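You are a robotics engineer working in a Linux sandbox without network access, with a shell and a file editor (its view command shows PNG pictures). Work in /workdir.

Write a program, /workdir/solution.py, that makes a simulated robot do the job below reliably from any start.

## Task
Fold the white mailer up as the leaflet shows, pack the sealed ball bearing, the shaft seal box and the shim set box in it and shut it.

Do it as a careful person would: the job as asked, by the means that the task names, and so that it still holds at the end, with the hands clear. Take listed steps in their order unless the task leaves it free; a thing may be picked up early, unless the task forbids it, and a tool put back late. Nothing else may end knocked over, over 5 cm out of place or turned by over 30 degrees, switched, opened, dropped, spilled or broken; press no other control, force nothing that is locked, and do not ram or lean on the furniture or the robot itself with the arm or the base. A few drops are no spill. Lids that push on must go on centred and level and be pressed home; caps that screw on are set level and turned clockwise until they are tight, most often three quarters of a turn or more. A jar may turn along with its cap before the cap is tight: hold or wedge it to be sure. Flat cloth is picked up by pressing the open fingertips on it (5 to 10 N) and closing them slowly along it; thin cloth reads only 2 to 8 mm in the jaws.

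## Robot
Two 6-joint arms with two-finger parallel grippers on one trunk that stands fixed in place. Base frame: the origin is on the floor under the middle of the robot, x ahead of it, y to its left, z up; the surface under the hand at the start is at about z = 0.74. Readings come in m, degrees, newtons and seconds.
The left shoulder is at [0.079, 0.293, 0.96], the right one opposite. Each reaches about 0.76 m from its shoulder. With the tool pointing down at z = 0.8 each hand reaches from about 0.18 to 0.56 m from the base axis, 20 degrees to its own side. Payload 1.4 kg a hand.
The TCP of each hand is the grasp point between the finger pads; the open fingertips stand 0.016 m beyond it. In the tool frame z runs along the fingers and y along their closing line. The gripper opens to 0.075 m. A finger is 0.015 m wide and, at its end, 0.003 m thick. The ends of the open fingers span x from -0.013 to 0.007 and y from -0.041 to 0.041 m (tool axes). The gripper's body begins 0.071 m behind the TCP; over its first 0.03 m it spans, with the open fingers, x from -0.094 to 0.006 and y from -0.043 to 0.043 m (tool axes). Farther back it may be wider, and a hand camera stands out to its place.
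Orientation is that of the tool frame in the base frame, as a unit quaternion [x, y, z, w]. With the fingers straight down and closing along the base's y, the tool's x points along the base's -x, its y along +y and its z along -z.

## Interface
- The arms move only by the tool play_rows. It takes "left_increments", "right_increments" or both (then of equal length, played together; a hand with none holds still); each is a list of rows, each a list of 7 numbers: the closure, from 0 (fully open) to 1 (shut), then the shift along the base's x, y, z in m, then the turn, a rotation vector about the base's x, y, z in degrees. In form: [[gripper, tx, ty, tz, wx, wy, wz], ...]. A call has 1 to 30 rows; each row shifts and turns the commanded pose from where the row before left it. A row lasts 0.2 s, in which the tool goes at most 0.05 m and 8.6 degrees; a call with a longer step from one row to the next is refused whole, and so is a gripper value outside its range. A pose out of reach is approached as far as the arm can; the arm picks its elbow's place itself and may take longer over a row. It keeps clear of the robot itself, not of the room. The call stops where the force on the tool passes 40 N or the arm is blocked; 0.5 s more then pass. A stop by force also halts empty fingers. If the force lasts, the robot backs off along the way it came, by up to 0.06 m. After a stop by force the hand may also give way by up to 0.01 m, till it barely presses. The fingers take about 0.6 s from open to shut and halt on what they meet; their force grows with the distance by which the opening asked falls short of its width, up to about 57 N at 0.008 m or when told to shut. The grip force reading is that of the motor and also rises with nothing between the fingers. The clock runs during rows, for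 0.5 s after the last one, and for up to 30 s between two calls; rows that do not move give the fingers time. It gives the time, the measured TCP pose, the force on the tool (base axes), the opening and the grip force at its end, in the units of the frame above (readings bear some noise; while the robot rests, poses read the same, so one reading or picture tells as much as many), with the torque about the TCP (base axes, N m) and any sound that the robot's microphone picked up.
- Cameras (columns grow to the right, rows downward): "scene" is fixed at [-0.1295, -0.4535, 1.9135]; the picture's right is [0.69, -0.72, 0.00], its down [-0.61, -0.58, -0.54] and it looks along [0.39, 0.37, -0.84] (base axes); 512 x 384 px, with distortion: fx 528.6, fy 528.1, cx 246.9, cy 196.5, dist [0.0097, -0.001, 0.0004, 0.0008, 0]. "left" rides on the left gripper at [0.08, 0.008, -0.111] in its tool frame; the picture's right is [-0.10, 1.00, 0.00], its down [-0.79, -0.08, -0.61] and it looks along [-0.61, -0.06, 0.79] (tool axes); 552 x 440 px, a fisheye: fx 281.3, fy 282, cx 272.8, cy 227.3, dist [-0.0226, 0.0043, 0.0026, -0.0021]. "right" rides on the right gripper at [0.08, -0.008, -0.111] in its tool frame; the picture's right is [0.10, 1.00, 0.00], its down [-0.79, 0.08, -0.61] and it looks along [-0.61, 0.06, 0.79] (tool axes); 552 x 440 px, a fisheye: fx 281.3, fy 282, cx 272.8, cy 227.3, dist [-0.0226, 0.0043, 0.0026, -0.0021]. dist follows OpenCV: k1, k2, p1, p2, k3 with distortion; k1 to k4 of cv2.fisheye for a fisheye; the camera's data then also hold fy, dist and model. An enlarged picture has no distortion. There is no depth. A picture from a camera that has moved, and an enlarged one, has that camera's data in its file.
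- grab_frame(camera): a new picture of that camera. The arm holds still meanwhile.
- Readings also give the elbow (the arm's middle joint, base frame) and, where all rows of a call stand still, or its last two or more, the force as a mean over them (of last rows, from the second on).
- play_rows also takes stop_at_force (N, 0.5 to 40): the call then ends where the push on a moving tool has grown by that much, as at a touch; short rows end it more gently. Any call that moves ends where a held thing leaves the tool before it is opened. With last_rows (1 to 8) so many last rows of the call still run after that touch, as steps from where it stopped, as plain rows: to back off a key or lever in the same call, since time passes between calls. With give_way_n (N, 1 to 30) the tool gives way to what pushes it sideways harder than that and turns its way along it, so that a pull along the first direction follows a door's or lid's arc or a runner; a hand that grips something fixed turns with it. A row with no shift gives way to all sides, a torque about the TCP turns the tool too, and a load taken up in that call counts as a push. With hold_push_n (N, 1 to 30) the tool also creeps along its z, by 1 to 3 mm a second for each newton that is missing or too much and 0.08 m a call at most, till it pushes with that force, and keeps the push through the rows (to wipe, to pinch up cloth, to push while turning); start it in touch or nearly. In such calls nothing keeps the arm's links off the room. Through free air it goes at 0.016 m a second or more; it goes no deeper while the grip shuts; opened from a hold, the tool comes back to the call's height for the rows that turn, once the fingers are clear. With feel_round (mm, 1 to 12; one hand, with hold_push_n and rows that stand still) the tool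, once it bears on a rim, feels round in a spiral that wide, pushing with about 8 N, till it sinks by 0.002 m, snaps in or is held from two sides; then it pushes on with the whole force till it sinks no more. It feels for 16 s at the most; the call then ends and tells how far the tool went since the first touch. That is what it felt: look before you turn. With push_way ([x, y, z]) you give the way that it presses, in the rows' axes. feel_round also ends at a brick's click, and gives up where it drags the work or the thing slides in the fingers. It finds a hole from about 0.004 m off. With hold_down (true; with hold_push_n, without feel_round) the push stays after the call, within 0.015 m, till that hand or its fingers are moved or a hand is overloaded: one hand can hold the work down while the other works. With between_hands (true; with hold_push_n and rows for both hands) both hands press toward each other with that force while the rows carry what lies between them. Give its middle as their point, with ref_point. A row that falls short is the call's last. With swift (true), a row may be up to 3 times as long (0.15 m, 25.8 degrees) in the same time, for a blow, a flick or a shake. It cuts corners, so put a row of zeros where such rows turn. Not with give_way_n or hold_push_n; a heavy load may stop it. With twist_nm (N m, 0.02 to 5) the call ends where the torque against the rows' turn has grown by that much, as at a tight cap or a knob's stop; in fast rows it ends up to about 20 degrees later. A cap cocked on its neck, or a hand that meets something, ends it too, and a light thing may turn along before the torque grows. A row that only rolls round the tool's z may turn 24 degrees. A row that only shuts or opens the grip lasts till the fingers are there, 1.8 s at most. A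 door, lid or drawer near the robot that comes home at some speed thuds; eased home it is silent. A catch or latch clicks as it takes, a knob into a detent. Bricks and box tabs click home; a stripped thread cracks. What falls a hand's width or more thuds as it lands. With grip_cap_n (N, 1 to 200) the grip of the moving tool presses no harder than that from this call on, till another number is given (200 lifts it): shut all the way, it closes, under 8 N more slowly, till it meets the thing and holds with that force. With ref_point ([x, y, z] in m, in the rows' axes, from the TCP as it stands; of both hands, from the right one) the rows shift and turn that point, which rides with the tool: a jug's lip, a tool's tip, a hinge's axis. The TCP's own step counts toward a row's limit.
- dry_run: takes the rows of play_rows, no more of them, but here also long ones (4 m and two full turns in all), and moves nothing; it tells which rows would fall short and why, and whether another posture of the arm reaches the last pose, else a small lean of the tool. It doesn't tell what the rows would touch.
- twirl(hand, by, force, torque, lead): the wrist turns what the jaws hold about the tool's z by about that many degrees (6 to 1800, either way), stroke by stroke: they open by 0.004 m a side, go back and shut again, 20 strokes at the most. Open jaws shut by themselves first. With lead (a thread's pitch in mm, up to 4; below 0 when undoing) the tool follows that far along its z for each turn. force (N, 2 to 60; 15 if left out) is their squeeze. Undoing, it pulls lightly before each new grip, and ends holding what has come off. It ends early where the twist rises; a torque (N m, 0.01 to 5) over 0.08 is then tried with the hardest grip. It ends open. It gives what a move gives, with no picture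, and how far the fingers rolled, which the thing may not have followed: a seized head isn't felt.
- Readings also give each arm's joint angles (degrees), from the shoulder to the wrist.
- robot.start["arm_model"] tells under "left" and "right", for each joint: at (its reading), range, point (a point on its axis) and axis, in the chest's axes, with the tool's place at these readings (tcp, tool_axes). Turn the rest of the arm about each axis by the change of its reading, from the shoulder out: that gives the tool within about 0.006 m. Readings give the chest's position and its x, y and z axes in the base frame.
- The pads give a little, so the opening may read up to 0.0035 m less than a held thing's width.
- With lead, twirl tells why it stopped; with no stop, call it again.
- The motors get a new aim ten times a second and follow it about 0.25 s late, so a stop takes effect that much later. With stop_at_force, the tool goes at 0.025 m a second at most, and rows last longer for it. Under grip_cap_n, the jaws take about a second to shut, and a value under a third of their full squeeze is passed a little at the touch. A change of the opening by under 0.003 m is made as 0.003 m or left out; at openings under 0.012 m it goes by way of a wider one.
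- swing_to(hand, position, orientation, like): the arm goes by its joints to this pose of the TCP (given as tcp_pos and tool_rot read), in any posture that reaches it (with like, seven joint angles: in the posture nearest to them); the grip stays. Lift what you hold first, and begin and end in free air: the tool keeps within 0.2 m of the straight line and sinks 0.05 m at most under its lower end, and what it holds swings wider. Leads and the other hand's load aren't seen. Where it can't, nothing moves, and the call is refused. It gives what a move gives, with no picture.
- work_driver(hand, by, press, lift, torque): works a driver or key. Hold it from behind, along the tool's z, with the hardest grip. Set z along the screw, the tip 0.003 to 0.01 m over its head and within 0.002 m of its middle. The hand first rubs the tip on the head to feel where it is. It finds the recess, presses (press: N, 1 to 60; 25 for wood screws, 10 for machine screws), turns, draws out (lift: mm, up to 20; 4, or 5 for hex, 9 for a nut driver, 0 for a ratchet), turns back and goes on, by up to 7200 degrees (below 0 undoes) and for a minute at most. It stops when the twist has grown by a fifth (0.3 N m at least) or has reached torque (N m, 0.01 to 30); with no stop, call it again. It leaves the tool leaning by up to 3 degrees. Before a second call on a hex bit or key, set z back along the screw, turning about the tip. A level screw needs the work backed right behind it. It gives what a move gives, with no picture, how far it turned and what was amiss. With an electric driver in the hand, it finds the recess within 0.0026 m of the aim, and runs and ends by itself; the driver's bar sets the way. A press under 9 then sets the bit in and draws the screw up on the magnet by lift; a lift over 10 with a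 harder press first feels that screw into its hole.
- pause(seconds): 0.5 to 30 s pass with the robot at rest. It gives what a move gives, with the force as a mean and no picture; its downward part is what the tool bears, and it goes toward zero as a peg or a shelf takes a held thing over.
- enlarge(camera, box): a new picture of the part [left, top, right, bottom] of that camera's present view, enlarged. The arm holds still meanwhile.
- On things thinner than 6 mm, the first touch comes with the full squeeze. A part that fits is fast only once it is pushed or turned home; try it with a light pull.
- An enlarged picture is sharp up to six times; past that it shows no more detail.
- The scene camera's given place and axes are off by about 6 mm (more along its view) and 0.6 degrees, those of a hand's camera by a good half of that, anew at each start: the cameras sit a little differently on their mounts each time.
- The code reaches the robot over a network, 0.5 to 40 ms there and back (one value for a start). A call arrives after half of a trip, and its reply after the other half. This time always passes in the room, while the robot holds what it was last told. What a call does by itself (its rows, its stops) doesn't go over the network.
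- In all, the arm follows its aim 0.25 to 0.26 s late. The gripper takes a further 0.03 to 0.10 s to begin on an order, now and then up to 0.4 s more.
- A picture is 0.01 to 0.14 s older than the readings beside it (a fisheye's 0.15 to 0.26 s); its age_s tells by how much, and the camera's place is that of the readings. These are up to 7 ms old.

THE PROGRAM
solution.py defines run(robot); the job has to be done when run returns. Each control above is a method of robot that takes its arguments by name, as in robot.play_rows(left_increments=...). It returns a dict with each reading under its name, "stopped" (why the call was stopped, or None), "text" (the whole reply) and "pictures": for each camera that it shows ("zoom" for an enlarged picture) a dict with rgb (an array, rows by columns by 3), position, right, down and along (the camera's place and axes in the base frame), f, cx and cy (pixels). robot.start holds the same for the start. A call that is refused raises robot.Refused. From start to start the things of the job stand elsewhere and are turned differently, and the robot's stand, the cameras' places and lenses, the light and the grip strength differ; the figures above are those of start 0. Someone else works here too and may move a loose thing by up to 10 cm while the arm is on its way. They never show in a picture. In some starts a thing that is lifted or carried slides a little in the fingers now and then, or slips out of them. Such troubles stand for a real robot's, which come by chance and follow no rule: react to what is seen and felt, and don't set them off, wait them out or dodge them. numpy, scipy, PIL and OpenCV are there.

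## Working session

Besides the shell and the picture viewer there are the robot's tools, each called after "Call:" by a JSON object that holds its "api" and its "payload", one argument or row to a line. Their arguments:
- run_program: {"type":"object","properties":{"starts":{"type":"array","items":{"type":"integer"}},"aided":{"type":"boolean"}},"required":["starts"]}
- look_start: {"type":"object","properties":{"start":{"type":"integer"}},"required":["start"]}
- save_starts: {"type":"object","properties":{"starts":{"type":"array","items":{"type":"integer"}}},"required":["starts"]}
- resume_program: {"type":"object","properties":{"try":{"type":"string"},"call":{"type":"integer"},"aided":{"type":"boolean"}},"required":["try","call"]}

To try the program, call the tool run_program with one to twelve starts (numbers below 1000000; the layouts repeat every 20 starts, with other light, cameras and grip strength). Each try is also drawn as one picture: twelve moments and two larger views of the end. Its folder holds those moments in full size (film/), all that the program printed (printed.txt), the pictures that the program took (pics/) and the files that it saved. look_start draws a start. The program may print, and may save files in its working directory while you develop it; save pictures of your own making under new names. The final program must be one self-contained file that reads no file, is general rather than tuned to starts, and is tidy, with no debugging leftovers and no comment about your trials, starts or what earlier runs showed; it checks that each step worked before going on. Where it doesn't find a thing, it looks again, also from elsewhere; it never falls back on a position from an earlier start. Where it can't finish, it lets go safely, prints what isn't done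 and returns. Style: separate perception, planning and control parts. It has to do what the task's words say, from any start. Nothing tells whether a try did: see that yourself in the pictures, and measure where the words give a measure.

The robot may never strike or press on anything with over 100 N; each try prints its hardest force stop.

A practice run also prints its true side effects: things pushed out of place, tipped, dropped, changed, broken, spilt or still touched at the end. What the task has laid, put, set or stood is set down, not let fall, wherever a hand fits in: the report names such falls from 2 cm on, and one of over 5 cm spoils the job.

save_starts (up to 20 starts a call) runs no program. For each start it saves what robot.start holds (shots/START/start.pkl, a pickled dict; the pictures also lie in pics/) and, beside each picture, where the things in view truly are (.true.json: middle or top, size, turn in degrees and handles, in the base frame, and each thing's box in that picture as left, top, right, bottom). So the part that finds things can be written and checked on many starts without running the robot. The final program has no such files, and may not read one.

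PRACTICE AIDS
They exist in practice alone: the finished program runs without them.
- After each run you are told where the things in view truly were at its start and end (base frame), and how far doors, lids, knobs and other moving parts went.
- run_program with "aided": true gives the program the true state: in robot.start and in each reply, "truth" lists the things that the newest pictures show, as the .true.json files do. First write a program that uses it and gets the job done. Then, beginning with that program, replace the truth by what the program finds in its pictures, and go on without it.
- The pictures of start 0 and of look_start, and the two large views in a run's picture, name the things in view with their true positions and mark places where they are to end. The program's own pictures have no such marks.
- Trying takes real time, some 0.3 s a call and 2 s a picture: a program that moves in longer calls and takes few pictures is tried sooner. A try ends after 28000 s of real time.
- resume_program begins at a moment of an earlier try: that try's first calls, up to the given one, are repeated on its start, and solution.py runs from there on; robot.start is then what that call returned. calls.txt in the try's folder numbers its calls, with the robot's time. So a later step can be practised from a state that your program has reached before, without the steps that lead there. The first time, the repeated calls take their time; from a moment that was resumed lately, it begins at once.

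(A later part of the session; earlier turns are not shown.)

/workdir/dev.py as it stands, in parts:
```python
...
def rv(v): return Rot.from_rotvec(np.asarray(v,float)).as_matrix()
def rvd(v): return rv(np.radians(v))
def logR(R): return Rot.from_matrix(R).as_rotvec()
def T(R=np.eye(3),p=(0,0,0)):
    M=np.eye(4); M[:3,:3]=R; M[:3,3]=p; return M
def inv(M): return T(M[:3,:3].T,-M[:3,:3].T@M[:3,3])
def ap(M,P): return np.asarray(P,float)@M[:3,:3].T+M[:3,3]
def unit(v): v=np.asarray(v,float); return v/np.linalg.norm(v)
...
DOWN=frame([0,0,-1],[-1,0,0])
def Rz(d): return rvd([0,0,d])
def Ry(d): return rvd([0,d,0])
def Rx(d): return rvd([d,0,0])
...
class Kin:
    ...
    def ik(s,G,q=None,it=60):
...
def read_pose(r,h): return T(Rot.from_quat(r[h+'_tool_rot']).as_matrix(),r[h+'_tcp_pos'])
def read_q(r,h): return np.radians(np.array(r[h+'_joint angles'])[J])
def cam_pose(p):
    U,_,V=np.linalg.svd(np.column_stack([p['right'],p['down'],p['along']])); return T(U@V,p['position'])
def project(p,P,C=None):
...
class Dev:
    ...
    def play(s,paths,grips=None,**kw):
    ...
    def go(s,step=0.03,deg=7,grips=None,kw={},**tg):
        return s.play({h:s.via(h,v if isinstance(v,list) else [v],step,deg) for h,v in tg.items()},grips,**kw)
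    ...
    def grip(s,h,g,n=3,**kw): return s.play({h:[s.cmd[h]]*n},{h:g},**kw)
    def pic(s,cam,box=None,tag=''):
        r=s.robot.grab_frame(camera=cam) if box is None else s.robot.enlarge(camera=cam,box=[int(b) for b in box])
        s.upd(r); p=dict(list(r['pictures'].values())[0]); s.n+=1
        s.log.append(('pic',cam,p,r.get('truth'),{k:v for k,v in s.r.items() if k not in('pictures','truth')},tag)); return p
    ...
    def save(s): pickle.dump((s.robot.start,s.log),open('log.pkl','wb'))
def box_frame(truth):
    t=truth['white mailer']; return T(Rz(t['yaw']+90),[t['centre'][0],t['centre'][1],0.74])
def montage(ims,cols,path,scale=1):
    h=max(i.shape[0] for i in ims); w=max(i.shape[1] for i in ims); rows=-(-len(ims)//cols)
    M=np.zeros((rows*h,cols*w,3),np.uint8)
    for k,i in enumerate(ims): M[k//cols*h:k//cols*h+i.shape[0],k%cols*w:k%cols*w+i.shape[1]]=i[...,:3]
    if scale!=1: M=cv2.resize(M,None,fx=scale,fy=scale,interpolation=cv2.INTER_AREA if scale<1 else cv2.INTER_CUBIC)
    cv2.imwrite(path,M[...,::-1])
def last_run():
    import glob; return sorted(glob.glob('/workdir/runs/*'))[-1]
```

View /workdir/tmp/a.png

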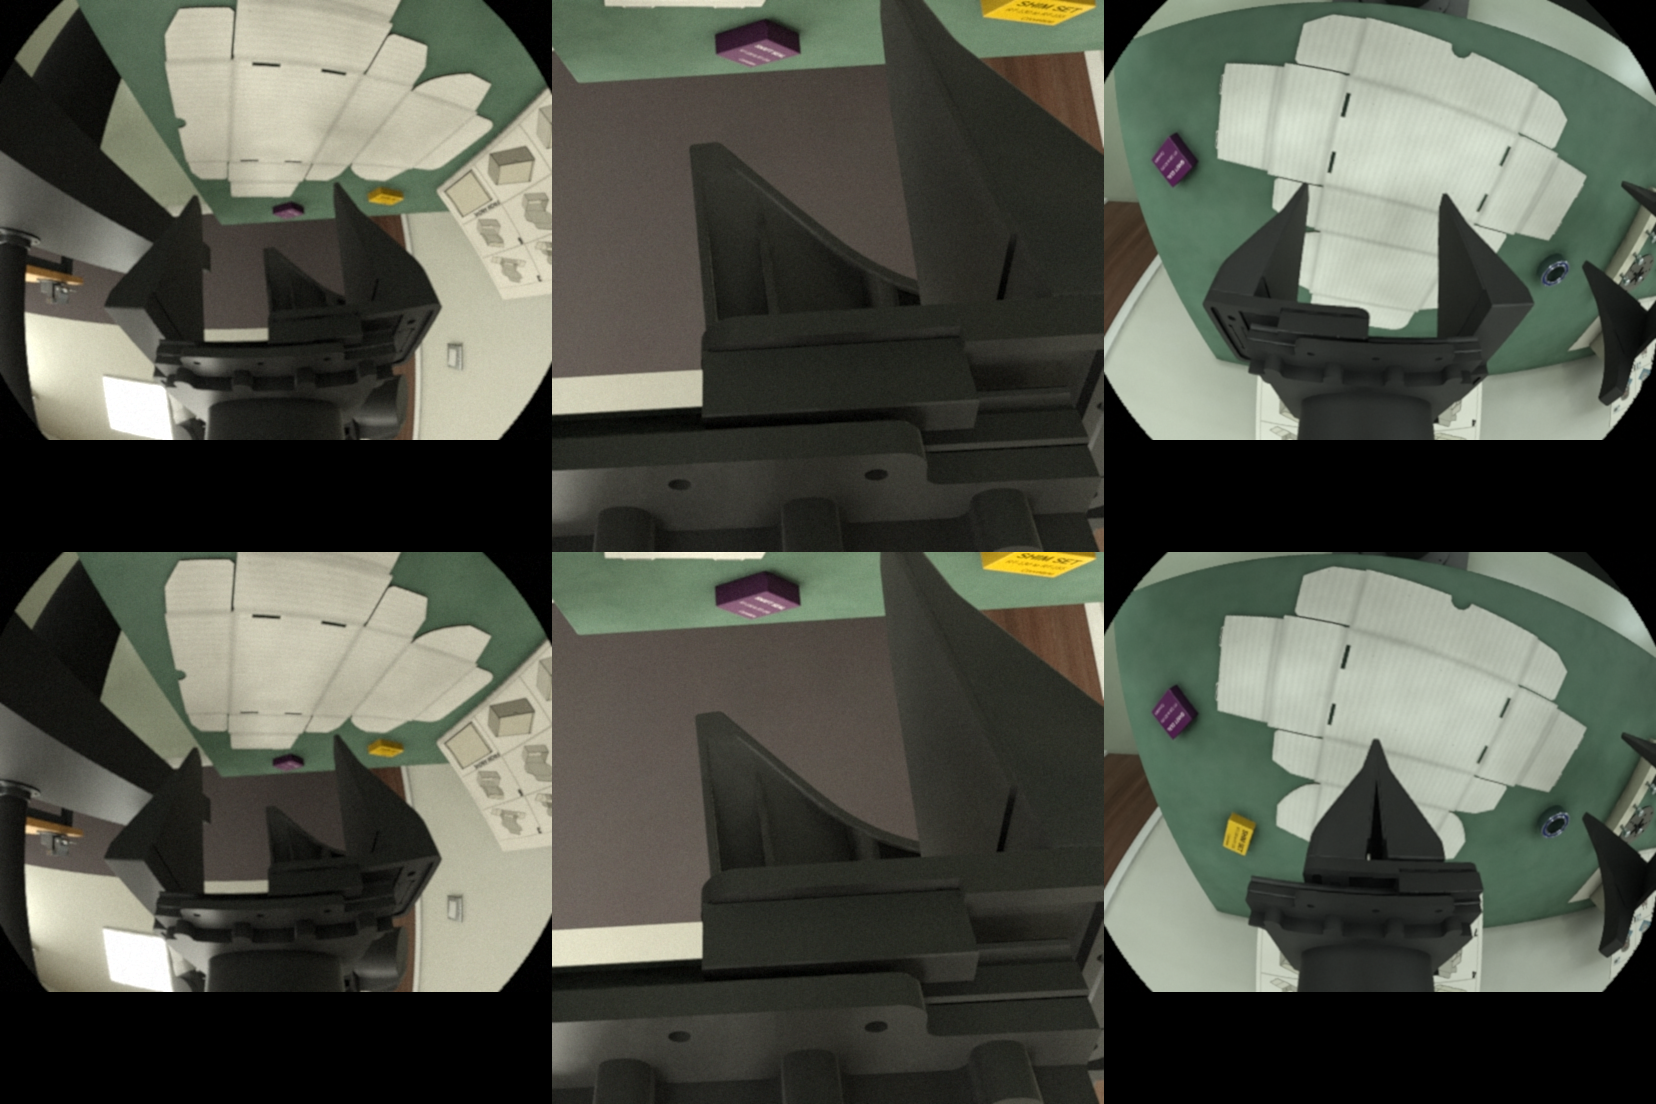

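View /workdir/tmp/rect.png

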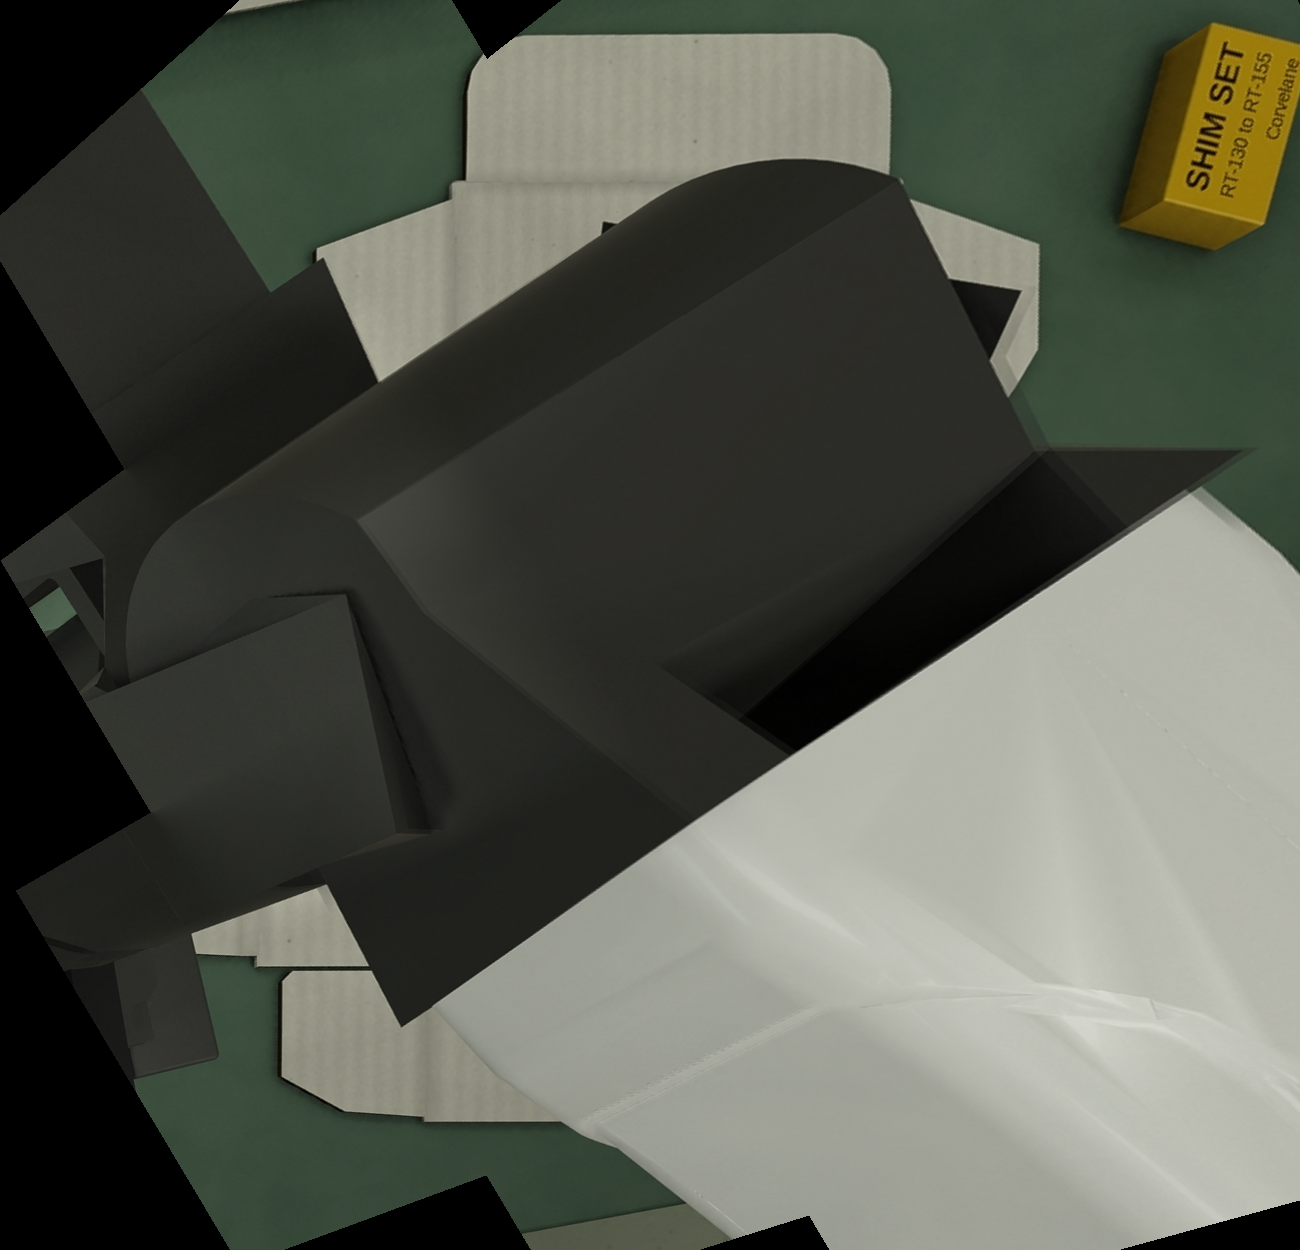

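```bash
cd /workdir; cat > solution.py <<'EOF'
import sys; sys.path.insert(0,'/workdir')
from dev import *
def run(robot):
    d=Dev(robot); B=box_frame(d.truth); c=B[:3,3]
    park={'left':T(DOWN,[0.28,0.42,0.98]),'right':T(DOWN,[0.28,-0.42,0.98])}
    d.go(left=park['left'])
    d.grip('right',1)
    d.go(right=T(DOWN,c+[0.16,0,0.26])); d.play({'right':[d.cmd['right']]})
    p=d.pic('right',tag='full')
    for u in (-0.06,0.08,0.22):
        for v in (-0.14,0,0.14):
            q=project(p,ap(B,[u,v,0])); d.pic('right',[max(0,q[0]-90),max(0,q[1]-70),q[0]+90,q[1]+70],'geo')
    d.go(right=park['right'])
    rng=np.random.default_rng(0)
    for h,sg in (('left',1),('right',-1)):
        d.grip(h,1)
        for i in range(20):
            for _ in range(500):
                R=Rz(rng.uniform(-90,90)-sg*20)@Rx(rng.uniform(-50,50))@Ry(rng.uniform(-20,45))@DOWN
                G=T(R,c+[rng.uniform(-.1,.1),sg*rng.uniform(-.05,.2),rng.uniform(.08,.2)])
                q,e=d.kin[h].ik(G)
                cam=ap(G,[.08,0,-.111]); al=R@unit([-.5,0,.87])
                if e<1e-3 and unit(c-cam)@al>0.85 and (np.minimum(q-d.kin[h].lim[:,0],d.kin[h].lim[:,1]-q)>.1).all(): break
            d.go(**{h:G}); d.play({h:[d.cmd[h]]}); d.pic(h,tag='cal')
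        d.go(**{h:park[h]})
    d.save()
EOF
```

```text
(no output)
```

Call:
{"api": "run_program", "payload": {
  "starts": [11],
  "aided": true
}}

```text
start 11: the program ran to its end; ended at 163 s after 139 calls; force stops 0; side effects: none; picture: runs/005_start11/film.png
truly, at the start (base frame, m): white mailer middle [0.331, -0.001, 0.741], turned -90.0 degrees; sealed ball bearing middle [0.477, 0.334, 0.75], turned -121.0 degrees; white mailer inside top [0.335, -0.001, 0.743], turned -90.0 degrees; shaft seal box middle [0.584, -0.193, 0.749], turned -78.0 degrees; shim set box middle [0.42, -0.291, 0.748], turned 17.0 degrees; white mailer right outer wall middle [0.331, -0.131, 0.741], turned to 0.0 degrees (shut 90.0, open 0.0); white mailer right wall top middle [0.331, -0.166, 0.741], turned to 0.0 degrees (shut 90.0, open 0.0); white mailer right front ear middle [0.239, -0.123, 0.741], turned to -0.0 degrees (shut 90.0, open 0.0); white mailer right inner wall middle [0.331, -0.2, 0.741], turned to 0.0 degrees (shut 90.0, open 0.0); white mailer right back ear middle [0.423, -0.123, 0.741], turned to 0.0 degrees (shut 90.0, open 0.0); white mailer left front ear middle [0.24, 0.122, 0.741], turned to -0.0 degrees (shut 90.0, open 0.0); white mailer front wall middle [0.238, -0.001, 0.741], turned to 0.0 degrees (shut 90.0, open 0.0); white mailer left outer wall middle [0.331, 0.129, 0.741], turned to 0.0 degrees (shut 90.0, open 0.0); white mailer left wall top middle [0.331, 0.164, 0.741], turned to 0.0 degrees (shut 90.0, open 0.0); white mailer back wall middle [0.424, -0.001, 0.741], turned to -0.0 degrees (shut 90.0, open 0.0); white mailer left inner wall middle [0.332, 0.198, 0.741], turned to 0.0 degrees (shut 90.0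, open 0.0)
truly, at the end (base frame, m): white mailer middle [0.331, -0.001, 0.741], turned -90.0 degrees; sealed ball bearing middle [0.477, 0.334, 0.75], turned -121.0 degrees; white mailer inside top [0.335, -0.001, 0.743], turned -90.0 degrees; shaft seal box middle [0.584, -0.193, 0.749], turned -78.0 degrees; shim set box middle [0.42, -0.291, 0.748], turned 17.0 degrees; head bolt middle [0.295, 0.47, 0.769], turned 90.0 degrees; head bolt middle [0.345, 0.47, 0.769], turned 90.0 degrees; head bolt middle [0.395, 0.47, 0.769], turned 90.0 degrees; head bolt middle [0.445, 0.47, 0.769], turned 90.0 degrees; twin-port head middle [0.32, 0.6, 0.762], turned -90.0 degrees; head bolt middle [0.495, 0.47, 0.769], turned 90.0 degrees; white mailer left inner wall middle [0.332, 0.198, 0.741], turned to 0.0 degrees (shut 90.0, open 0.0); white mailer right inner wall middle [0.331, -0.2, 0.741], turned to 0.0 degrees (shut 90.0, open 0.0); white mailer left wall top middle [0.331, 0.164, 0.741], turned to 0.0 degrees (shut 90.0, open 0.0); white mailer right wall top middle [0.331, -0.166, 0.741], turned to 0.0 degrees (shut 90.0, open 0.0); valve plate middle [0.475, 0.6, 0.749], turned -90.0 degrees
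truly, parts that move: white mailer right outer wall turns from 90 (shut) to 0 (open) degrees: 0 at the start, 0 to 0 on the way, 0 at the end; white mailer right wall top turns from 90 (shut) to 0 (open) degrees: 0 at the start, 0 to 0 on the way, 0 at the end; white mailer right front ear turns from 90 (shut) to 0 (open) degrees: -0 at the start, -0 to -0 on the way, -0 at the end; white mailer right inner wall turns from 90 (shut) to 0 (open) degrees: 0 at the start, 0 to 0 on the way, 0 at the end; white mailer right back ear turns from 90 (shut) to 0 (open) degrees: 0 at the start, 0 to 0 on the way, 0 at the end; white mailer left front ear turns from 90 (shut) to 0 (open) degrees: -0 at the start, -0 to -0 on the way, -0 at the end; white mailer front wall turns from 90 (shut) to 0 (open) degrees: 0 at the start, 0 to 0 on the way, 0 at the end; white mailer left outer wall turns from 90 (shut) to 0 (open) degrees: 0 at the start, 0 to 0 on the way, 0 at the end
```

```bash
cd /workdir; cat > tmp/v1.py <<'EOF'
import sys; sys.path.insert(0,'/workdir')
from dev import *
st,log=pickle.load(open(last_run()+'/log.pkl','rb'))
tr={t['name']:t for t in st['truth']}
B=box_frame(tr)
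s=0.0004; us=np.arange(0.34,-0.16,-s); vs=np.arange(0.26,-0.26,-s)
U,V=np.meshgrid(us,vs,indexing='ij'); P=ap(B,np.stack([U,V,U*0+0.0025],-1))
acc=np.zeros(U.shape+(3,));w=np.zeros(U.shape)
for l in log:
    if l[0]=='pic' and l[5]=='geo':
        p=l[2]; q=project(p,P).astype(np.float32); H,W=p['rgb'].shape[:2]
        im=cv2.remap(p['rgb'],q[...,0],q[...,1],cv2.INTER_LINEAR); m=np.clip(np.minimum(np.minimum(q[...,0],W-1-q[...,0]),np.minimum(q[...,1],H-1-q[...,1])),0,None)**4
        acc+=im*m[...,None]; w+=m
im=(acc/np.maximum(w,1e-6)[...,None]).astype(np.uint8)
cv2.imwrite('tmp/rect.png',im[...,::-1])
EOF
python3 tmp/v1.py
```

```text
(no output)
```

View /workdir/tmp/rect.png

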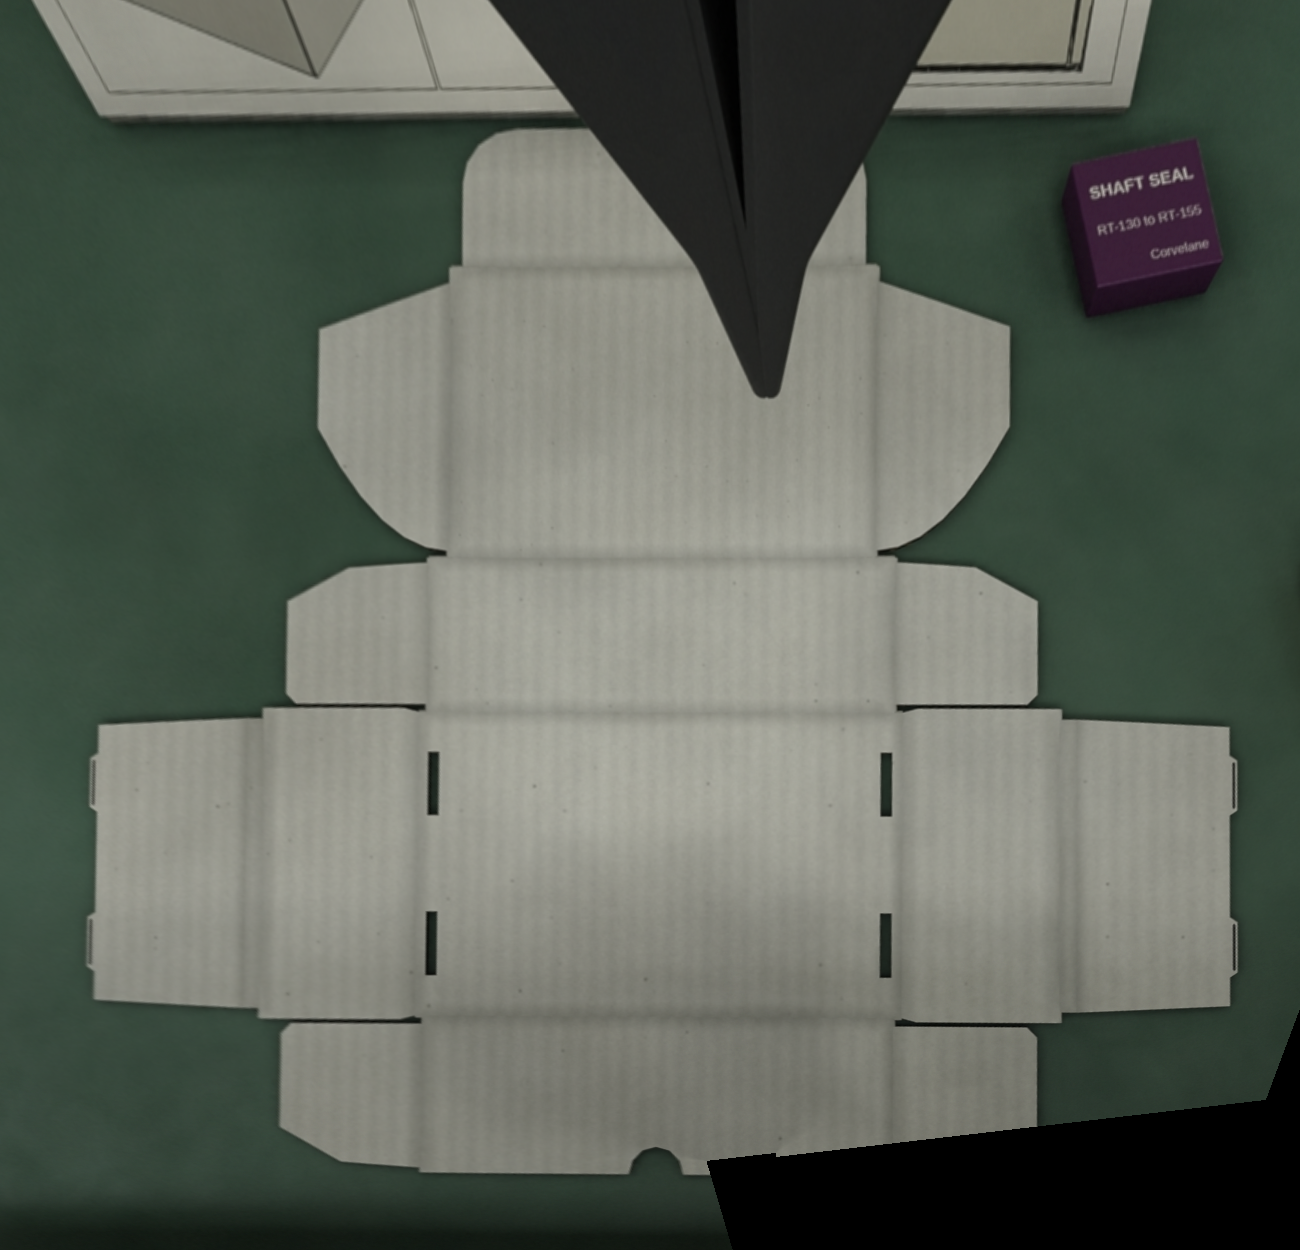

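```bash
cd /workdir; cat > tmp/fitgeo.py <<'EOF'
import sys; sys.path.insert(0,'/workdir')
from dev import *
from scipy.optimize import least_squares
from scipy.ndimage import map_coordinates
st,log=pickle.load(open('runs/005_start11/log.pkl','rb'))
tr={t['name']:t for t in st['truth']}; B=box_frame(tr)
geo=[l[2] for l in log if l[0]=='pic' and l[5]=='geo']
# manual correspondences in the rectified picture -> symmetric model
px={'A':((420,1171),None),'e1':((341,1161),None),'e2':((280,1127),(1037,1127)),'ow':((259,1017),(1061,1022)),'iw':((94,999),(1230,1006)),'iw2':((99,725),(1229,727)),'ow2':((263,708),(1061,710)),'be':((288,601),(1037,600)),'fl':((318,428),(1010,427)),'fl2':((319,329),(1010,326)),'lid':((450,266),(879,265))}
mod={'A':(-124.5,94),'e1':(-119.5,125),'e2':(-106,150),'ow':(-62.5,161.5),'iw':(-56,229),'iw2':(56,229),'ow2':(62.5,161.5),'be':(106,150),'fl':(178,140),'fl2':(220,140),'lid':(245,87.5)}
C0=cam_pose(geo[0]); p0=dict(geo[0])
obs=[];idx=[]
keys=list(px)
for k in keys:
    for sg,q in zip((1,-1),px[k]):
        if q: obs.append(project(p0,ap(B,[0.34-q[1]*.0004,0.26-q[0]*.0004,.0025]))); idx.append((keys.index(k),sg))
obs=np.array(obs)
M0=np.array([mod[k] for k in keys],float)
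def res(x):
    C=C0@T(rv(x[:3]),x[3:6]); M=M0+x[6:].reshape(-1,2)
    P=np.array([[M[i,0]/1e3,sg*M[i,1]/1e3,.0025] for i,sg in idx])
    r=(project(p0,ap(B,P),C)-obs).ravel()
    g=lambda k:M[keys.index(k)]
    c=[g('ow')[0]+g('ow2')[0],g('ow')[1]-161.5,g('ow2')[1]-161.5,g('iw')[0]+g('iw2')[0],g('iw')[1]-g('iw2')[1],g('e2')[0]+g('be')[0],g('e2')[1]-g('be')[1],g('fl')[1]-g('fl2')[1]]
    return np.r_[r,np.array(c)*10,x[6:]*.05]
s=least_squares(res,np.zeros(6+2*len(keys)),x_scale='jac'); x=s.x
print(np.degrees(x[:3]),x[3:6],abs(s.fun).max()); print(dict(zip(keys,(M0+x[6:].reshape(-1,2)).round(1).tolist())))
C=C0@T(rv(x[:3]),x[3:6])
s=0.0002; us=np.arange(0.32,-0.14,-s); vs=np.arange(0.24,-0.0,-s)
U,V=np.meshgrid(us,vs,indexing='ij'); P=ap(B,np.stack([U,V,U*0+0.0025],-1))
acc=np.zeros(U.shape+(3,));w=np.zeros(U.shape)
for p in geo:
    q=project(p,P,C).astype(np.float32); H,W=p['rgb'].shape[:2]
    im=cv2.remap(p['rgb'],q[...,0],q[...,1],cv2.INTER_CUBIC); m=np.clip(np.minimum(np.minimum(q[...,0],W-1-q[...,0]),np.minimum(q[...,1],H-1-q[...,1])),0,None)**4
    acc+=im*m[...,None]; w+=m
im=(acc/np.maximum(w,1e-6)[...,None]).astype(np.uint8)
np.save('tmp/rect.npy',im)
g=im[...,0].astype(float)
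uu=lambda u:(0.32-u/1e3)/s; vv=lambda v:(0.24-v/1e3)/s
def prof(u0,v0,u1,v1):
    t=np.linspace(0,1,400); y=map_coordinates(g,[uu(u0+(u1-u0)*t),vv(v0+(v1-v0)*t)],order=1)
    th=(y.max()+y.min())/2; i=np.where(np.diff((y>th)*1)!=0)[0]
    return [(round(u0+(u1-u0)*t[j],1),round(v0+(v1-v0)*t[j],1)) for j in i]
from skimage import measure
EOF
sed -i '$d' tmp/fitgeo.py; cat >> tmp/fitgeo.py <<'EOF'
m=(cv2.GaussianBlur(g,(0,0),1)>85).astype(np.uint8); m[:int(uu(304))]=0
cs,_=cv2.findContours(m,cv2.RETR_CCOMP,cv2.CHAIN_APPROX_NONE)
for c in cs:
    if cv2.contourArea(c)>800:
        a=cv2.approxPolyDP(c,2.2,True)[:,0]; print([(round(320-y*.2,1),round(240-x*.2,1)) for x,y in a.tolist()])
EOF
python3 tmp/fitgeo.py; python3 - <<'EOF'
import json,glob,numpy as np,sys
sys.path.insert(0,'/workdir')
from dev import *
acc={}
for s in range(20):
    th={}
    for c in ['scene','left','right']:
        for t in json.load(open(f'/workdir/shots/{s}/pics/000_{c}.true.json'))['things']: th[t['name']]=t
    Bi=inv(box_frame(th))
    for n,t in th.items():
        if 'pivot' in t:
            acc.setdefault(n,[]).append(np.r_[ap(Bi,t['centre']),ap(Bi,t['pivot']),ap(Bi,t['handles'][0]) if 'handles' in t else [0,0,0]])
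for n,a in acc.items(): print(n,len(a),(np.mean(a,0)*1e3).round(1))
EOF
```

```text
[-0.9234  0.3651  0.0196] [ 0.0009  0.0013 -0.0012] 3.6974600634812305
{'A': [-123.9, 95.6], 'e1': [-120.1, 127.5], 'e2': [-105.8, 151.9], 'ow': [-62.7, 161.5], 'iw': [-55.9, 228.9], 'iw2': [55.9, 228.9], 'ow2': [62.7, 161.5], 'be': [105.9, 151.9], 'fl': [177.3, 140.8], 'fl2': [218.3, 140.8], 'lid': [243.9, 87.5]}
[(300.6, 60.6), (298.8, 69.2), (293.8, 76.6), (286.6, 81.2), (278.4, 82.8), (244.4, 82.6), (244.0, 86.8), (243.2, 87.8), (237.2, 88.0), (218.6, 139.8), (217.6, 141.0), (176.4, 140.6), (161.8, 132.0), (150.8, 124.2), (139.6, 114.2), (132.6, 105.2), (128.4, 96.2), (127.2, 88.4), (125.4, 87.6), (124.6, 89.2), (124.6, 94.8), (122.0, 96.8), (120.2, 127.4), (106.8, 152.0), (97.6, 152.6), (69.4, 152.6), (64.6, 148.0), (64.6, 96.2), (62.4, 95.6), (61.4, 98.8), (63.0, 105.2), (63.0, 161.0), (62.6, 161.8), (59.0, 161.8), (58.4, 162.6), (58.0, 187.8), (55.8, 228.6), (45.0, 228.8), (42.0, 232.0), (22.8, 232.0), (20.2, 229.0), (-20.0, 229.0), (-22.2, 232.0), (-41.6, 232.0), (-44.2, 229.0), (-54.8, 229.0), (-55.6, 228.0), (-58.6, 162.4), (-59.4, 161.8), (-61.8, 162.2), (-62.8, 161.2), (-63.0, 116.0), (-62.8, 104.4), (-61.4, 99.6), (-62.0, 96.2), (-62.6, 95.6), (-64.8, 96.2), (-64.6, 148.4), (-68.8, 152.8), (-105.8, 152.8), (-107.0, 151.6), (-120.0, 127.8), (-122.0, 96.8), (-122.6, 96.0), (-123.8, 96.0), (-124.2, 95.0), (-124.4, 12.2), (-119.0, 10.4), (-115.0, 6.6), (-113.4, 1.4), (-113.6, 0.2), (261.4, 0.2), (300.4, 31.2)]
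[(-19.4, 94.2), (-19.8, 90.0), (-45.2, 90.4), (-45.4, 93.8), (-44.6, 94.8)]
[(45.2, 93.8), (44.8, 90.0), (19.8, 90.0), (19.4, 90.6), (19.8, 94.4), (44.6, 94.4)]
white mailer right inner wall 15 [   0.1 -199.1    1.     0.  -168.     1.     0.2 -222.4    1. ]
white mailer right wall top 16 [   0.1 -164.6    1.     0.2 -161.3    1.     0.     0.     0. ]
white mailer right outer wall 19 [   0.1 -129.9    1.     0.2  -98.3    1.     0.     0.     0. ]
white mailer left outer wall 20 [  0.  130.1   1.    0.1  98.3   1.    0.    0.    0. ]
white mailer left back ear 15 [ 91.7 122.6   1.   93.7  94.9   1.   87.8 144.5   1. ]
white mailer right front ear 15 [ -91.5 -122.3    1.   -93.7  -94.7    1.   -87.7 -144.2    1. ]
white mailer left wall top 20 [  0.  164.9   1.    0.1 161.3   1.    0.    0.    0. ]
white mailer back wall 17 [93.1  0.1  1.  61.4  0.2  1.   0.   0.   0. ]
white mailer left inner wall 17 [ -0.  199.1   1.   -0.  168.    1.    0.1 222.5   1. ]
white mailer right back ear 13 [  92.  -122.3    1.    93.9  -94.6    1.    88.2 -144.1    1. ]
white mailer left front ear 20 [-91.6 122.4   1.  -93.7  94.9   1.  -87.7 144.5   1. ]
white mailer front wall 15 [-92.7   0.1   1.  -61.5   0.2   1.    0.    0.    0. ]
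white mailer left lid wing 6 [185.7 110.5   1.  182.9  87.    1.  198.4 133.1   1. ]
white mailer lid 5 [184.7  -0.3   1.  125.   -0.2   1.    0.    0.    0. ]
white mailer right lid wing 6 [ 185.7 -109.9    1.   183.1  -86.6    1.   198.7 -132.4    1. ]
```

```bash
cd /workdir
cat > model.py <<'EOF'
from dev import *
from scipy.ndimage import map_coordinates
TH=0.0026
def mir(P): return [(u,-v) for u,v in P][::-1]
def sym(P): return P+mir(P)
def flipu(P): return [(-u,v) for u,v in P][::-1]
EAR=[(64.6,94.8),(122,94.8),(120.1,127.5),(106,152.3),(69,152.3),(64.6,148.2)]
WING=[(127.2,86.8),(237.4,86.8),(218.3,140.7),(176.6,140.7),(161.8,132),(150.8,124.2),(139.6,114.2),(132.6,105.2),(128.4,96.2)]
# name: parent, hinge point, hinge axis, outline
PANELS={'base':(None,None,None,[(-61.5,-98.3),(61.5,-98.3),(61.5,98.3),(-61.5,98.3)]),
 'F':('base',(-61.5,0),(0,1),sym([(-113.3,0.01),(-115,6.4),(-119,10.2),(-124.2,11.5),(-124.2,95),(-61.5,95)])[::-1]),
 'B':('base',(61.5,0),(0,-1),[(61.5,-95),(124.8,-95),(124.8,95),(61.5,95)]),
 'L':('B',(124.8,0),(0,-1),[(124.8,-87.3),(244,-87.3),(244,87.3),(124.8,87.3)]),
 'T':('L',(244,0),(0,-1),sym([(300.6,60.6),(298.8,69.2),(293.8,76.6),(286.6,81.2),(278.4,82.7),(244,82.7)]))}
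for s,sg in (('l',1),('r',-1)):
    f=(lambda P:P) if sg>0 else mir
    PANELS[s+'FE']=('F',(0,sg*94.8),(sg,0),f(flipu(EAR)))
    PANELS[s+'BE']=('B',(0,sg*94.8),(sg,0),f(EAR))
    PANELS[s+'O']=('base',(0,sg*98.3),(sg,0),f([(-61.5,98.3),(61.5,98.3),(62.8,104.5),(62.8,161.4),(-62.8,161.4),(-62.8,104.5)]))
    PANELS[s+'T']=(s+'O',(0,sg*161.4),(sg,0),f([(-58.6,161.4),(58.6,161.4),(58.5,168),(-58.5,168)]))
    PANELS[s+'I']=(s+'T',(0,sg*168),(sg,0),f([(-58.5,168),(58.5,168),(55.8,228.9),(-55.8,228.9)]))
    PANELS[s+'W']=('L',(0,sg*86.8),(sg,0),f(WING))
NAMES={'F':'front wall','B':'back wall','L':'lid','T':'tuck'}
for s,w in (('l','left'),('r','right')):
    NAMES.update({s+'FE':w+' front ear',s+'BE':w+' back ear',s+'O':w+' outer wall',s+'T':w+' wall top',s+'I':w+' inner wall',s+'W':w+' lid wing'})
def panel_frames(ang):
    Fr={'base':np.eye(4)}
    for n,(par,pt,ax,_) in PANELS.items():
        if par is None: continue
        R=rvd(np.array([*ax,0.])*ang.get(n,0)); p=np.array([pt[0]/1e3,pt[1]/1e3,TH/2]); Fr[n]=Fr[par]@T(R,p-R@p)
    return Fr
HALF=[(-113.3,0),(-115,6.4),(-119,10.2),(-124.2,11.5),(-124.2,95),(-122,96.5),(-120.1,127.5),(-106,152.3),(-69,152.3),(-64.6,148.2),None,(-62.8,153),(-62.8,161.4),(-58.6,162),(-55.8,228.9),(-45,228.9),None,(-19,228.9),(19,228.9),None,(45,228.9),(55.8,228.9),(58.6,162),(62.8,161.4),(62.8,153),None,(64.6,148.2),(69,152.3),(106,152.3),(120.1,127.5),(121.3,108),None,(132.6,105.2),(139.6,114.2),(150.8,124.2),(161.8,132),(176.6,140.7),(218.3,140.7),(237.2,88),(244,87.3),None,(246,82.7),(278.4,82.7),(286.6,81.2),(293.8,76.6),(298.8,69.2),(300.6,60.6),(300.6,0)]
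def outline_samples(step=5.):
    P=[];N=[]
    for a,b in zip(HALF[:-1],HALF[1:]):
        if a is None or b is None: continue
        a=np.array(a);b=np.array(b);L=np.linalg.norm(b-a); n=int(round(L/step))
        t=(b-a)/L
        for i in range(n):
            p=a+(b-a)*(i+.5)/n
            for sg in (1,-1): P.append([p[0]/1e3,sg*p[1]/1e3,TH]); N.append([-t[1],sg*t[0],0])
    return np.array(P),np.array(N)
OP,ON=outline_samples()
def fit_flat(p,C,ranges=(30,20,12,8,5,3,3),show=None):
    """C: camera pose in box frame (initial). returns refined, rms px, n"""
    rgb=p['rgb'].astype(np.float32); g=(rgb[...,0]+rgb[...,2])/2; g=cv2.GaussianBlur(g,(0,0),.7); H,W=g.shape
    for rg in ranges:
        q=project(p,OP,C); tq=project(p,OP+np.cross(ON,[0,0,1])*1e-3,C)-q; n=np.stack([-tq[:,1],tq[:,0]],1); n/=np.linalg.norm(n,axis=1)[:,None]
        n*=np.sign(((project(p,OP+ON*1e-3,C)-q)*n).sum(1))[:,None]
        s=np.arange(-rg-3,rg+3.01,.5); S=q[:,None]+n[:,None]*s[None,:,None]
        I=map_coordinates(g,[S[...,1],S[...,0]],order=1,mode='nearest')
        Gm=map_coordinates(rgb[...,1],[S[...,1],S[...,0]],order=1,mode='nearest')
        hi=np.percentile(g,90)
        d=(I[:,:-4]-I[:,4:]); sc=s[2:-2]
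        i=np.argmax(d[:,4:-4],1)+4; k=np.arange(len(q)); a,b,c=d[k,i-1],d[k,i],d[k,i+1]
        off=sc[i]+.5*np.clip(.5*(a-c)/np.minimum(a-2*b+c,-1e-6),-1,1)
        out=np.minimum(i+2+8,I.shape[1]-1)
        ok=(b>25)&(q[:,0]>4)&(q[:,0]<W-5)&(q[:,1]>4)&(q[:,1]<H-5)&(Gm[k,out]>I[k,out]*1.12)
        tgt=q+n*off[:,None]
        for it in range(4):
            q0=project(p,OP[ok],C); r=((q0-tgt[ok])*n[ok]).sum(1)
            Jm=np.stack([((project(p,OP[ok],C@T(rv(e[:3]),e[3:]))-q0)*n[ok]).sum(1)/1e-5 for e in np.eye(6)*1e-5],1)
            w=1/(1+(r/max(.5,rg/5))**2); A=Jm.T@(Jm*w[:,None])+np.diag([1,1,1,10,10,10])*rg*30
            x=-np.linalg.solve(A,Jm.T@(w*r)); C=C@T(rv(x[:3]),x[3:])
    inl=abs(r)<1
    if show is not None:
        im=p['rgb'].copy()
        for a,o in zip(project(p,OP,C),ok): cv2.circle(im,tuple(int(round(z*8)) for z in a),6,(255,0,0) if o else (0,0,255),-1,shift=3)
        show.append(im)
    return C,float(np.sqrt(np.mean(r[inl]**2))),int(inl.sum()),int(ok.sum())
EOF
cat > tmp/cal1.py <<'EOF'
import sys; sys.path.insert(0,'/workdir')
from model import *
out=[];show=[]
for run in sys.argv[1:]:
    st,log=pickle.load(open(f'runs/{run}/log.pkl','rb'))
    tr={t['name']:t for t in st['truth']}; B=box_frame(tr)
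    for l in log:
        if l[0]=='pic' and l[5]=='cal':
            h,p,r=l[1],l[2],l[4]; C0=cam_pose(p)
            C,rms,n,n2=fit_flat(p,inv(B)@C0,show=show); C=B@C
            M=read_pose(r,h); X=inv(M)@C0; Mt=C@inv(X); E=inv(M)@Mt
            print(run[:3],h[0],np.degrees(read_q(r,h)).round(0),f'{rms:.2f} {n}/{n2}','dp',((Mt[:3,3]-M[:3,3])*1e3).round(1),'drot(tool)',np.degrees(logR(E[:3,:3])).round(1))
            out.append((run,h,read_q(r,h),M,X,C,rms,n,n2))
pickle.dump(out,open('tmp/cal.pkl','wb')); montage(show[:12],4,'tmp/a.png',.7)
EOF
python3 tmp/cal1.py 004_start5 005_start11
```

```text
004 l [ 26. -14. 126.  45.  81.  30.] 0.19 302/302 dp [-1.7  8.1  2.4] drot(tool) [-2.5 -1.2 -1.4]
004 l [  4.  10. 127.  41.  50.  29.] 0.18 250/250 dp [-3.9  6.7 -3.4] drot(tool) [-2.7 -1.1 -1.4]
004 l [ 35.   4. 119.  43.  79.  -9.] 0.20 262/262 dp [3.3 7.1 3.4] drot(tool) [-2.7  0.4 -1.6]
004 l [ 50.  30. 114.  46. 122. -18.] 0.39 68/84 dp [ 19.9 -12.1  11.1] drot(tool) [3.2 6.8 4. ]
004 l [34. 30. 89. 49. 68.  6.] 0.18 226/226 dp [ 1.2  6.9 -0.4] drot(tool) [-3.1  0.1 -1.2]
004 l [ 60.  15. 102.  61. 124.  -2.] 0.18 275/275 dp [ 1.8 -1.5 10.1] drot(tool) [-2.8 -0.3 -1.6]
004 l [23. 31. 83. 73. 70. 63.] 0.21 230/230 dp [-2.8  6.8  0.6] drot(tool) [-1.6 -2.5 -1.1]
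004 l [ 56.  27. 118.  42. 111. -25.] 0.22 172/172 dp [ 5.7 -2.   9. ] drot(tool) [-2.6  0.9 -1.5]
004 l [ 40.  41.  62.  74.  72. -46.] 0.18 235/236 dp [5.5 1.7 4.3] drot(tool) [-2.4  1.8 -1.3]
004 l [ 28.  15. 129.  20.  54.  68.] 0.17 176/176 dp [-2.3  5.8 -3.7] drot(tool) [-1.8 -2.3 -1.4]
004 l [26. 37. 73. 79. 67. 27.] 0.19 197/198 dp [2.6 6.8 0.4] drot(tool) [-2.5 -1.5 -1.4]
004 l [ 38.  32.  70.  69.  88. -38.] 0.20 256/256 dp [3.2 3.4 6.1] drot(tool) [-2.1  1.5 -1.6]
004 l [44. 41. 86. 61. 84.  3.] 0.21 205/207 dp [7.5 4.8 5. ] drot(tool) [-3.1 -0.4 -1.5]
004 l [ 29.  18. 115.  38.  60.  21.] 0.20 209/209 dp [ 1.2  7.2 -1.7] drot(tool) [-3.  -0.7 -1.3]
004 l [ 26.  22. 110.  53.  77.  39.] 0.19 247/247 dp [0.8 5.6 3. ] drot(tool) [-2.  -1.9 -1. ]
004 l [ 45.   7. 113.  38.  80.  87.] 0.19 254/254 dp [-1.4  6.7 -0.5] drot(tool) [-0.8 -2.8 -1.4]
004 r [ 51.  54.  61.  71.  86. -14.] 0.19 131/132 dp [  6.8 -12.5   3.6] drot(tool) [-2.2  1.9  1. ]
004 r [32. 49. 69. 59. 66. 47.] 0.22 206/206 dp [  3.  -10.1   4.1] drot(tool) [0.8 2.6 1.3]
004 r [ 28.   2. 135.  27.  96.   4.] 0.22 246/247 dp [-1.9 -4.3  0.9] drot(tool) [-2.2  2.6 -0.2]
004 r [ 28.  27.  88.  54.  68. -10.] 0.19 227/227 dp [  1.9 -10.7   4.5] drot(tool) [-2.1  1.5  1.5]
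004 r [  6.  19. 105.  67.  68.  18.] 0.20 253/253 dp [ 6.7 -1.4  8.4] drot(tool) [-1.7  2.   0.9]
004 r [32. 45. 79. 60. 63.  6.] 0.19 204/204 dp [  6.6 -10.8   6.5] drot(tool) [-1.6  1.8  1.8]
004 r [ 22.  25. 112.  32.  84. -58.] 0.29 198/217 dp [-1.8 -4.   1.1] drot(tool) [-3.7 -0.8  0.5]
004 r [30. 51. 70. 65. 66. 48.] 0.20 186/186 dp [  8.1 -10.4   7.4] drot(tool) [0.2 2.2 1.6]
004 r [ 29.  15. 124.  31.  66.  12.] 0.25 207/207 dp [ 1.5 -9.1  4.5] drot(tool) [-1.4  2.4  1.3]
004 r [ 26.  26. 112.  32.  60.  64.] 0.18 176/176 dp [ 3.8 -9.9  5.5] drot(tool) [1.2 2.1 1.5]
004 r [26. 26. 90. 69. 80. 26.] 0.21 207/207 dp [ 5.  -5.4  6.9] drot(tool) [-1.   2.4  1.1]
004 r [35. 26. 92. 59. 68. 23.] 0.20 231/231 dp [  5.4 -11.1   6.4] drot(tool) [-0.7  2.4  1.6]
004 r [ 39.  32. 102.  48. 106. -31.] 0.23 199/200 dp [ 0.6 -7.7  1.1] drot(tool) [-3.4  1.1 -0.1]
004 r [22. 44. 70. 66. 69. 30.] 0.19 175/175 dp [ 2.2 -6.7  7.5] drot(tool) [-0.4  2.5  1.1]
004 r [45. 35. 87. 55. 96. 42.] 0.21 188/190 dp [  0.7 -10.2   2.3] drot(tool) [ 0.5  3.2 -0.1]
004 r [ 37.  25.  91.  60.  96. -42.] 0.20 245/245 dp [-0.5 -5.9  0.8] drot(tool) [-3.3  0.3 -0. ]
005 l [ 27. -27. 140.  41.  80.  37.] 0.17 237/237 dp [ 1.3 12.9 -5.7] drot(tool) [-4.2  0.7 -0.4]
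005 l [ -3.   3. 145.  25.  39.  33.] 0.14 207/207 dp [ 1.1  3.9 -6.3] drot(tool) [-3.8  0.1 -2.5]
005 l [ 38.  -2. 128.  40.  77. -14.] 0.21 219/219 dp [ 6.6 14.4 -1.5] drot(tool) [-2.   3.5 -0.9]
005 l [32. 49. 55. 71. 74. 28.] 0.17 181/183 dp [ 2.  10.9 -0.5] drot(tool) [-4.6  0.9 -0.6]
005 l [32. 29. 93. 47. 61.  3.] 0.16 175/175 dp [ 3.3 11.4 -5.2] drot(tool) [-3.5  2.9 -1.8]
005 l [ 70.  11. 116.  54. 133.  -2.] 0.19 186/186 dp [11.   6.2  8.6] drot(tool) [-3.1  1.6  2.3]
005 l [ 19.  22. 106.  56.  62.  77.] 0.15 201/202 dp [-1.1  8.1 -3.4] drot(tool) [-3.8 -2.9 -1.2]
005 l [ 66.  21. 129.  37. 118. -26.] 0.18 199/199 dp [14.6  7.3  8.8] drot(tool) [-1.4  3.5  1.4]
005 l [ 39. -12. 143.  21. 100.  91.] 0.21 180/180 dp [-0.4 11.8 -8.6] drot(tool) [-3.3 -3.   1.1]
005 l [ 28.   2. 157. -18.  53.  91.] 0.15 200/200 dp [  5.4   7.7 -14.2] drot(tool) [-3.6 -3.3 -1.8]
005 l [ 41.  49.  59.  67.  70. -31.] 0.16 155/157 dp [ 7.9 13.4 -0.6] drot(tool) [-1.2  4.  -1.5]
005 l [ 2. 52. 80. 75. 59. 43.] 0.15 203/203 dp [0.7 4.  3.3] drot(tool) [-4.2 -0.8 -1.3]
005 l [23. 37. 84. 74. 59. 30.] 0.16 223/223 dp [ 4.7  9.8 -1.1] drot(tool) [-4.3  0.3 -1.8]
005 l [ 38.  30.  78.  66.  87. -52.] 0.19 222/222 dp [5.4 9.9 2.6] drot(tool) [ 0.9  3.9 -0.4]
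005 l [46. 41. 88. 66. 81.  1.] 0.20 212/212 dp [14.  13.   5.7] drot(tool) [-3.6  2.6 -0.8]
005 l [23. 40. 83. 65. 54. 77.] 0.17 218/218 dp [ 0.   7.5 -4.5] drot(tool) [-3.8 -3.2 -1.7]
005 l [ 26.  15. 127.  30.  49.  24.] 0.22 189/190 dp [ 5.9 12.6 -6.8] drot(tool) [-4.2  1.  -2.6]
005 l [ 22.  16. 122.  49.  70.  47.] 0.16 211/211 dp [3.6 9.3 1.9] drot(tool) [-4.3 -0.8 -0.8]
005 l [ 32.  21. 109.  31.  82.  52.] 0.16 174/174 dp [ 0.9 13.5 -3.4] drot(tool) [-4.5 -0.6 -0.3]
005 l [ 52.  -9. 137.  19.  87. 111.] 0.17 212/212 dp [  5.2  13.3 -13.1] drot(tool) [-2.9 -4.6  0.2]
005 r [ 55.  22. 102.  53.  83. -16.] 0.21 168/169 dp [1.  0.3 1.7] drot(tool) [ 0.4 -0.8 -0.4]
005 r [ 63.  37. 102.  53.  84. -16.] 0.19 112/112 dp [2.1 2.8 0.3] drot(tool) [ 0.3 -0.9 -0.3]
005 r [ 30.  25. 122.  25.  60.  55.] 0.19 208/208 dp [ 0.4 -3.2  1.9] drot(tool) [-0.6 -0.6 -1.1]
005 r [ 30. -11. 154.  25.  88.  19.] 0.14 74/74 dp [ 2.  -0.2  3.3] drot(tool) [-0.8 -1.1 -0.4]
005 r [ 68.  39.  76.  82. 118.  27.] 0.14 200/200 dp [-1.1  3.2 -1.7] drot(tool) [-0.7 -0.5  0.4]
005 r [30. 29. 99. 57. 56. -9.] 0.19 187/187 dp [ 2.4 -0.6  1.4] drot(tool) [ 0.1 -1.  -1.1]
005 r [ -7.  10. 139.  54.  53.  22.] 0.14 194/194 dp [ 3.2 -3.6 -0.8] drot(tool) [-0.9 -1.1 -1.7]
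005 r [33. 45. 98. 52. 47. 10.] 0.22 141/142 dp [ 5.4 -2.4 -0.7] drot(tool) [-0.3 -1.3 -1.1]
005 r [ 28.  22. 122.  35.  86. -58.] 0.22 169/169 dp [-0.6  3.6  3. ] drot(tool) [ 0.5 -0.8 -0.6]
005 r [ 29.  38. 118.  23.  48.  75.] 0.16 203/204 dp [ 2.1 -5.2  1.1] drot(tool) [-0.7 -0.6 -0.9]
005 r [ 28.  12. 147.  16.  48.  23.] 0.19 107/107 dp [ 2.6 -2.9  2. ] drot(tool) [-0.4 -0.7 -1.1]
005 r [ 29.  20. 160. -39.  49. 107.] 0.18 200/200 dp [-1.  -6.   2.9] drot(tool) [-0.8 -0.1 -1.2]
005 r [ 23.  13. 123.  53.  64.  40.] 0.17 205/205 dp [ 4.5 -1.7  1.4] drot(tool) [-1.1 -1.2 -0.7]
005 r [ 36.  18. 123.  38.  51.  38.] 0.19 191/191 dp [ 3.9 -3.   1.4] drot(tool) [-0.5 -0.9 -0.7]
005 r [ 49.  28. 114.  48. 106. -18.] 0.23 204/204 dp [0.4 3.5 0.6] drot(tool) [-0.  -1.1  0.3]
005 r [ 18.  35. 107.  40.  52.  46.] 0.18 230/230 dp [ 0.3 -3.3  1.2] drot(tool) [-0.5 -0.6 -1.2]
005 r [ 49.  22. 117.  36.  85.  64.] 0.17 209/210 dp [ 1.5 -1.2  2.4] drot(tool) [-0.8 -0.4 -0.4]
005 r [ 47.  22. 106.  59.  96. -34.] 0.21 188/188 dp [-0.2  4.9  0.1] drot(tool) [ 0.4 -1.2 -0.2]
005 r [ 12.  29. 129.  21.  54.  79.] 0.16 186/187 dp [-0.7 -3.7  2.1] drot(tool) [-0.9 -0.2 -1.3]
005 r [  9.  -2. 156.   1.  54.  93.] 0.18 200/200 dp [-2.4 -3.8  3.3] drot(tool) [-0.8  0.2 -1.3]
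```

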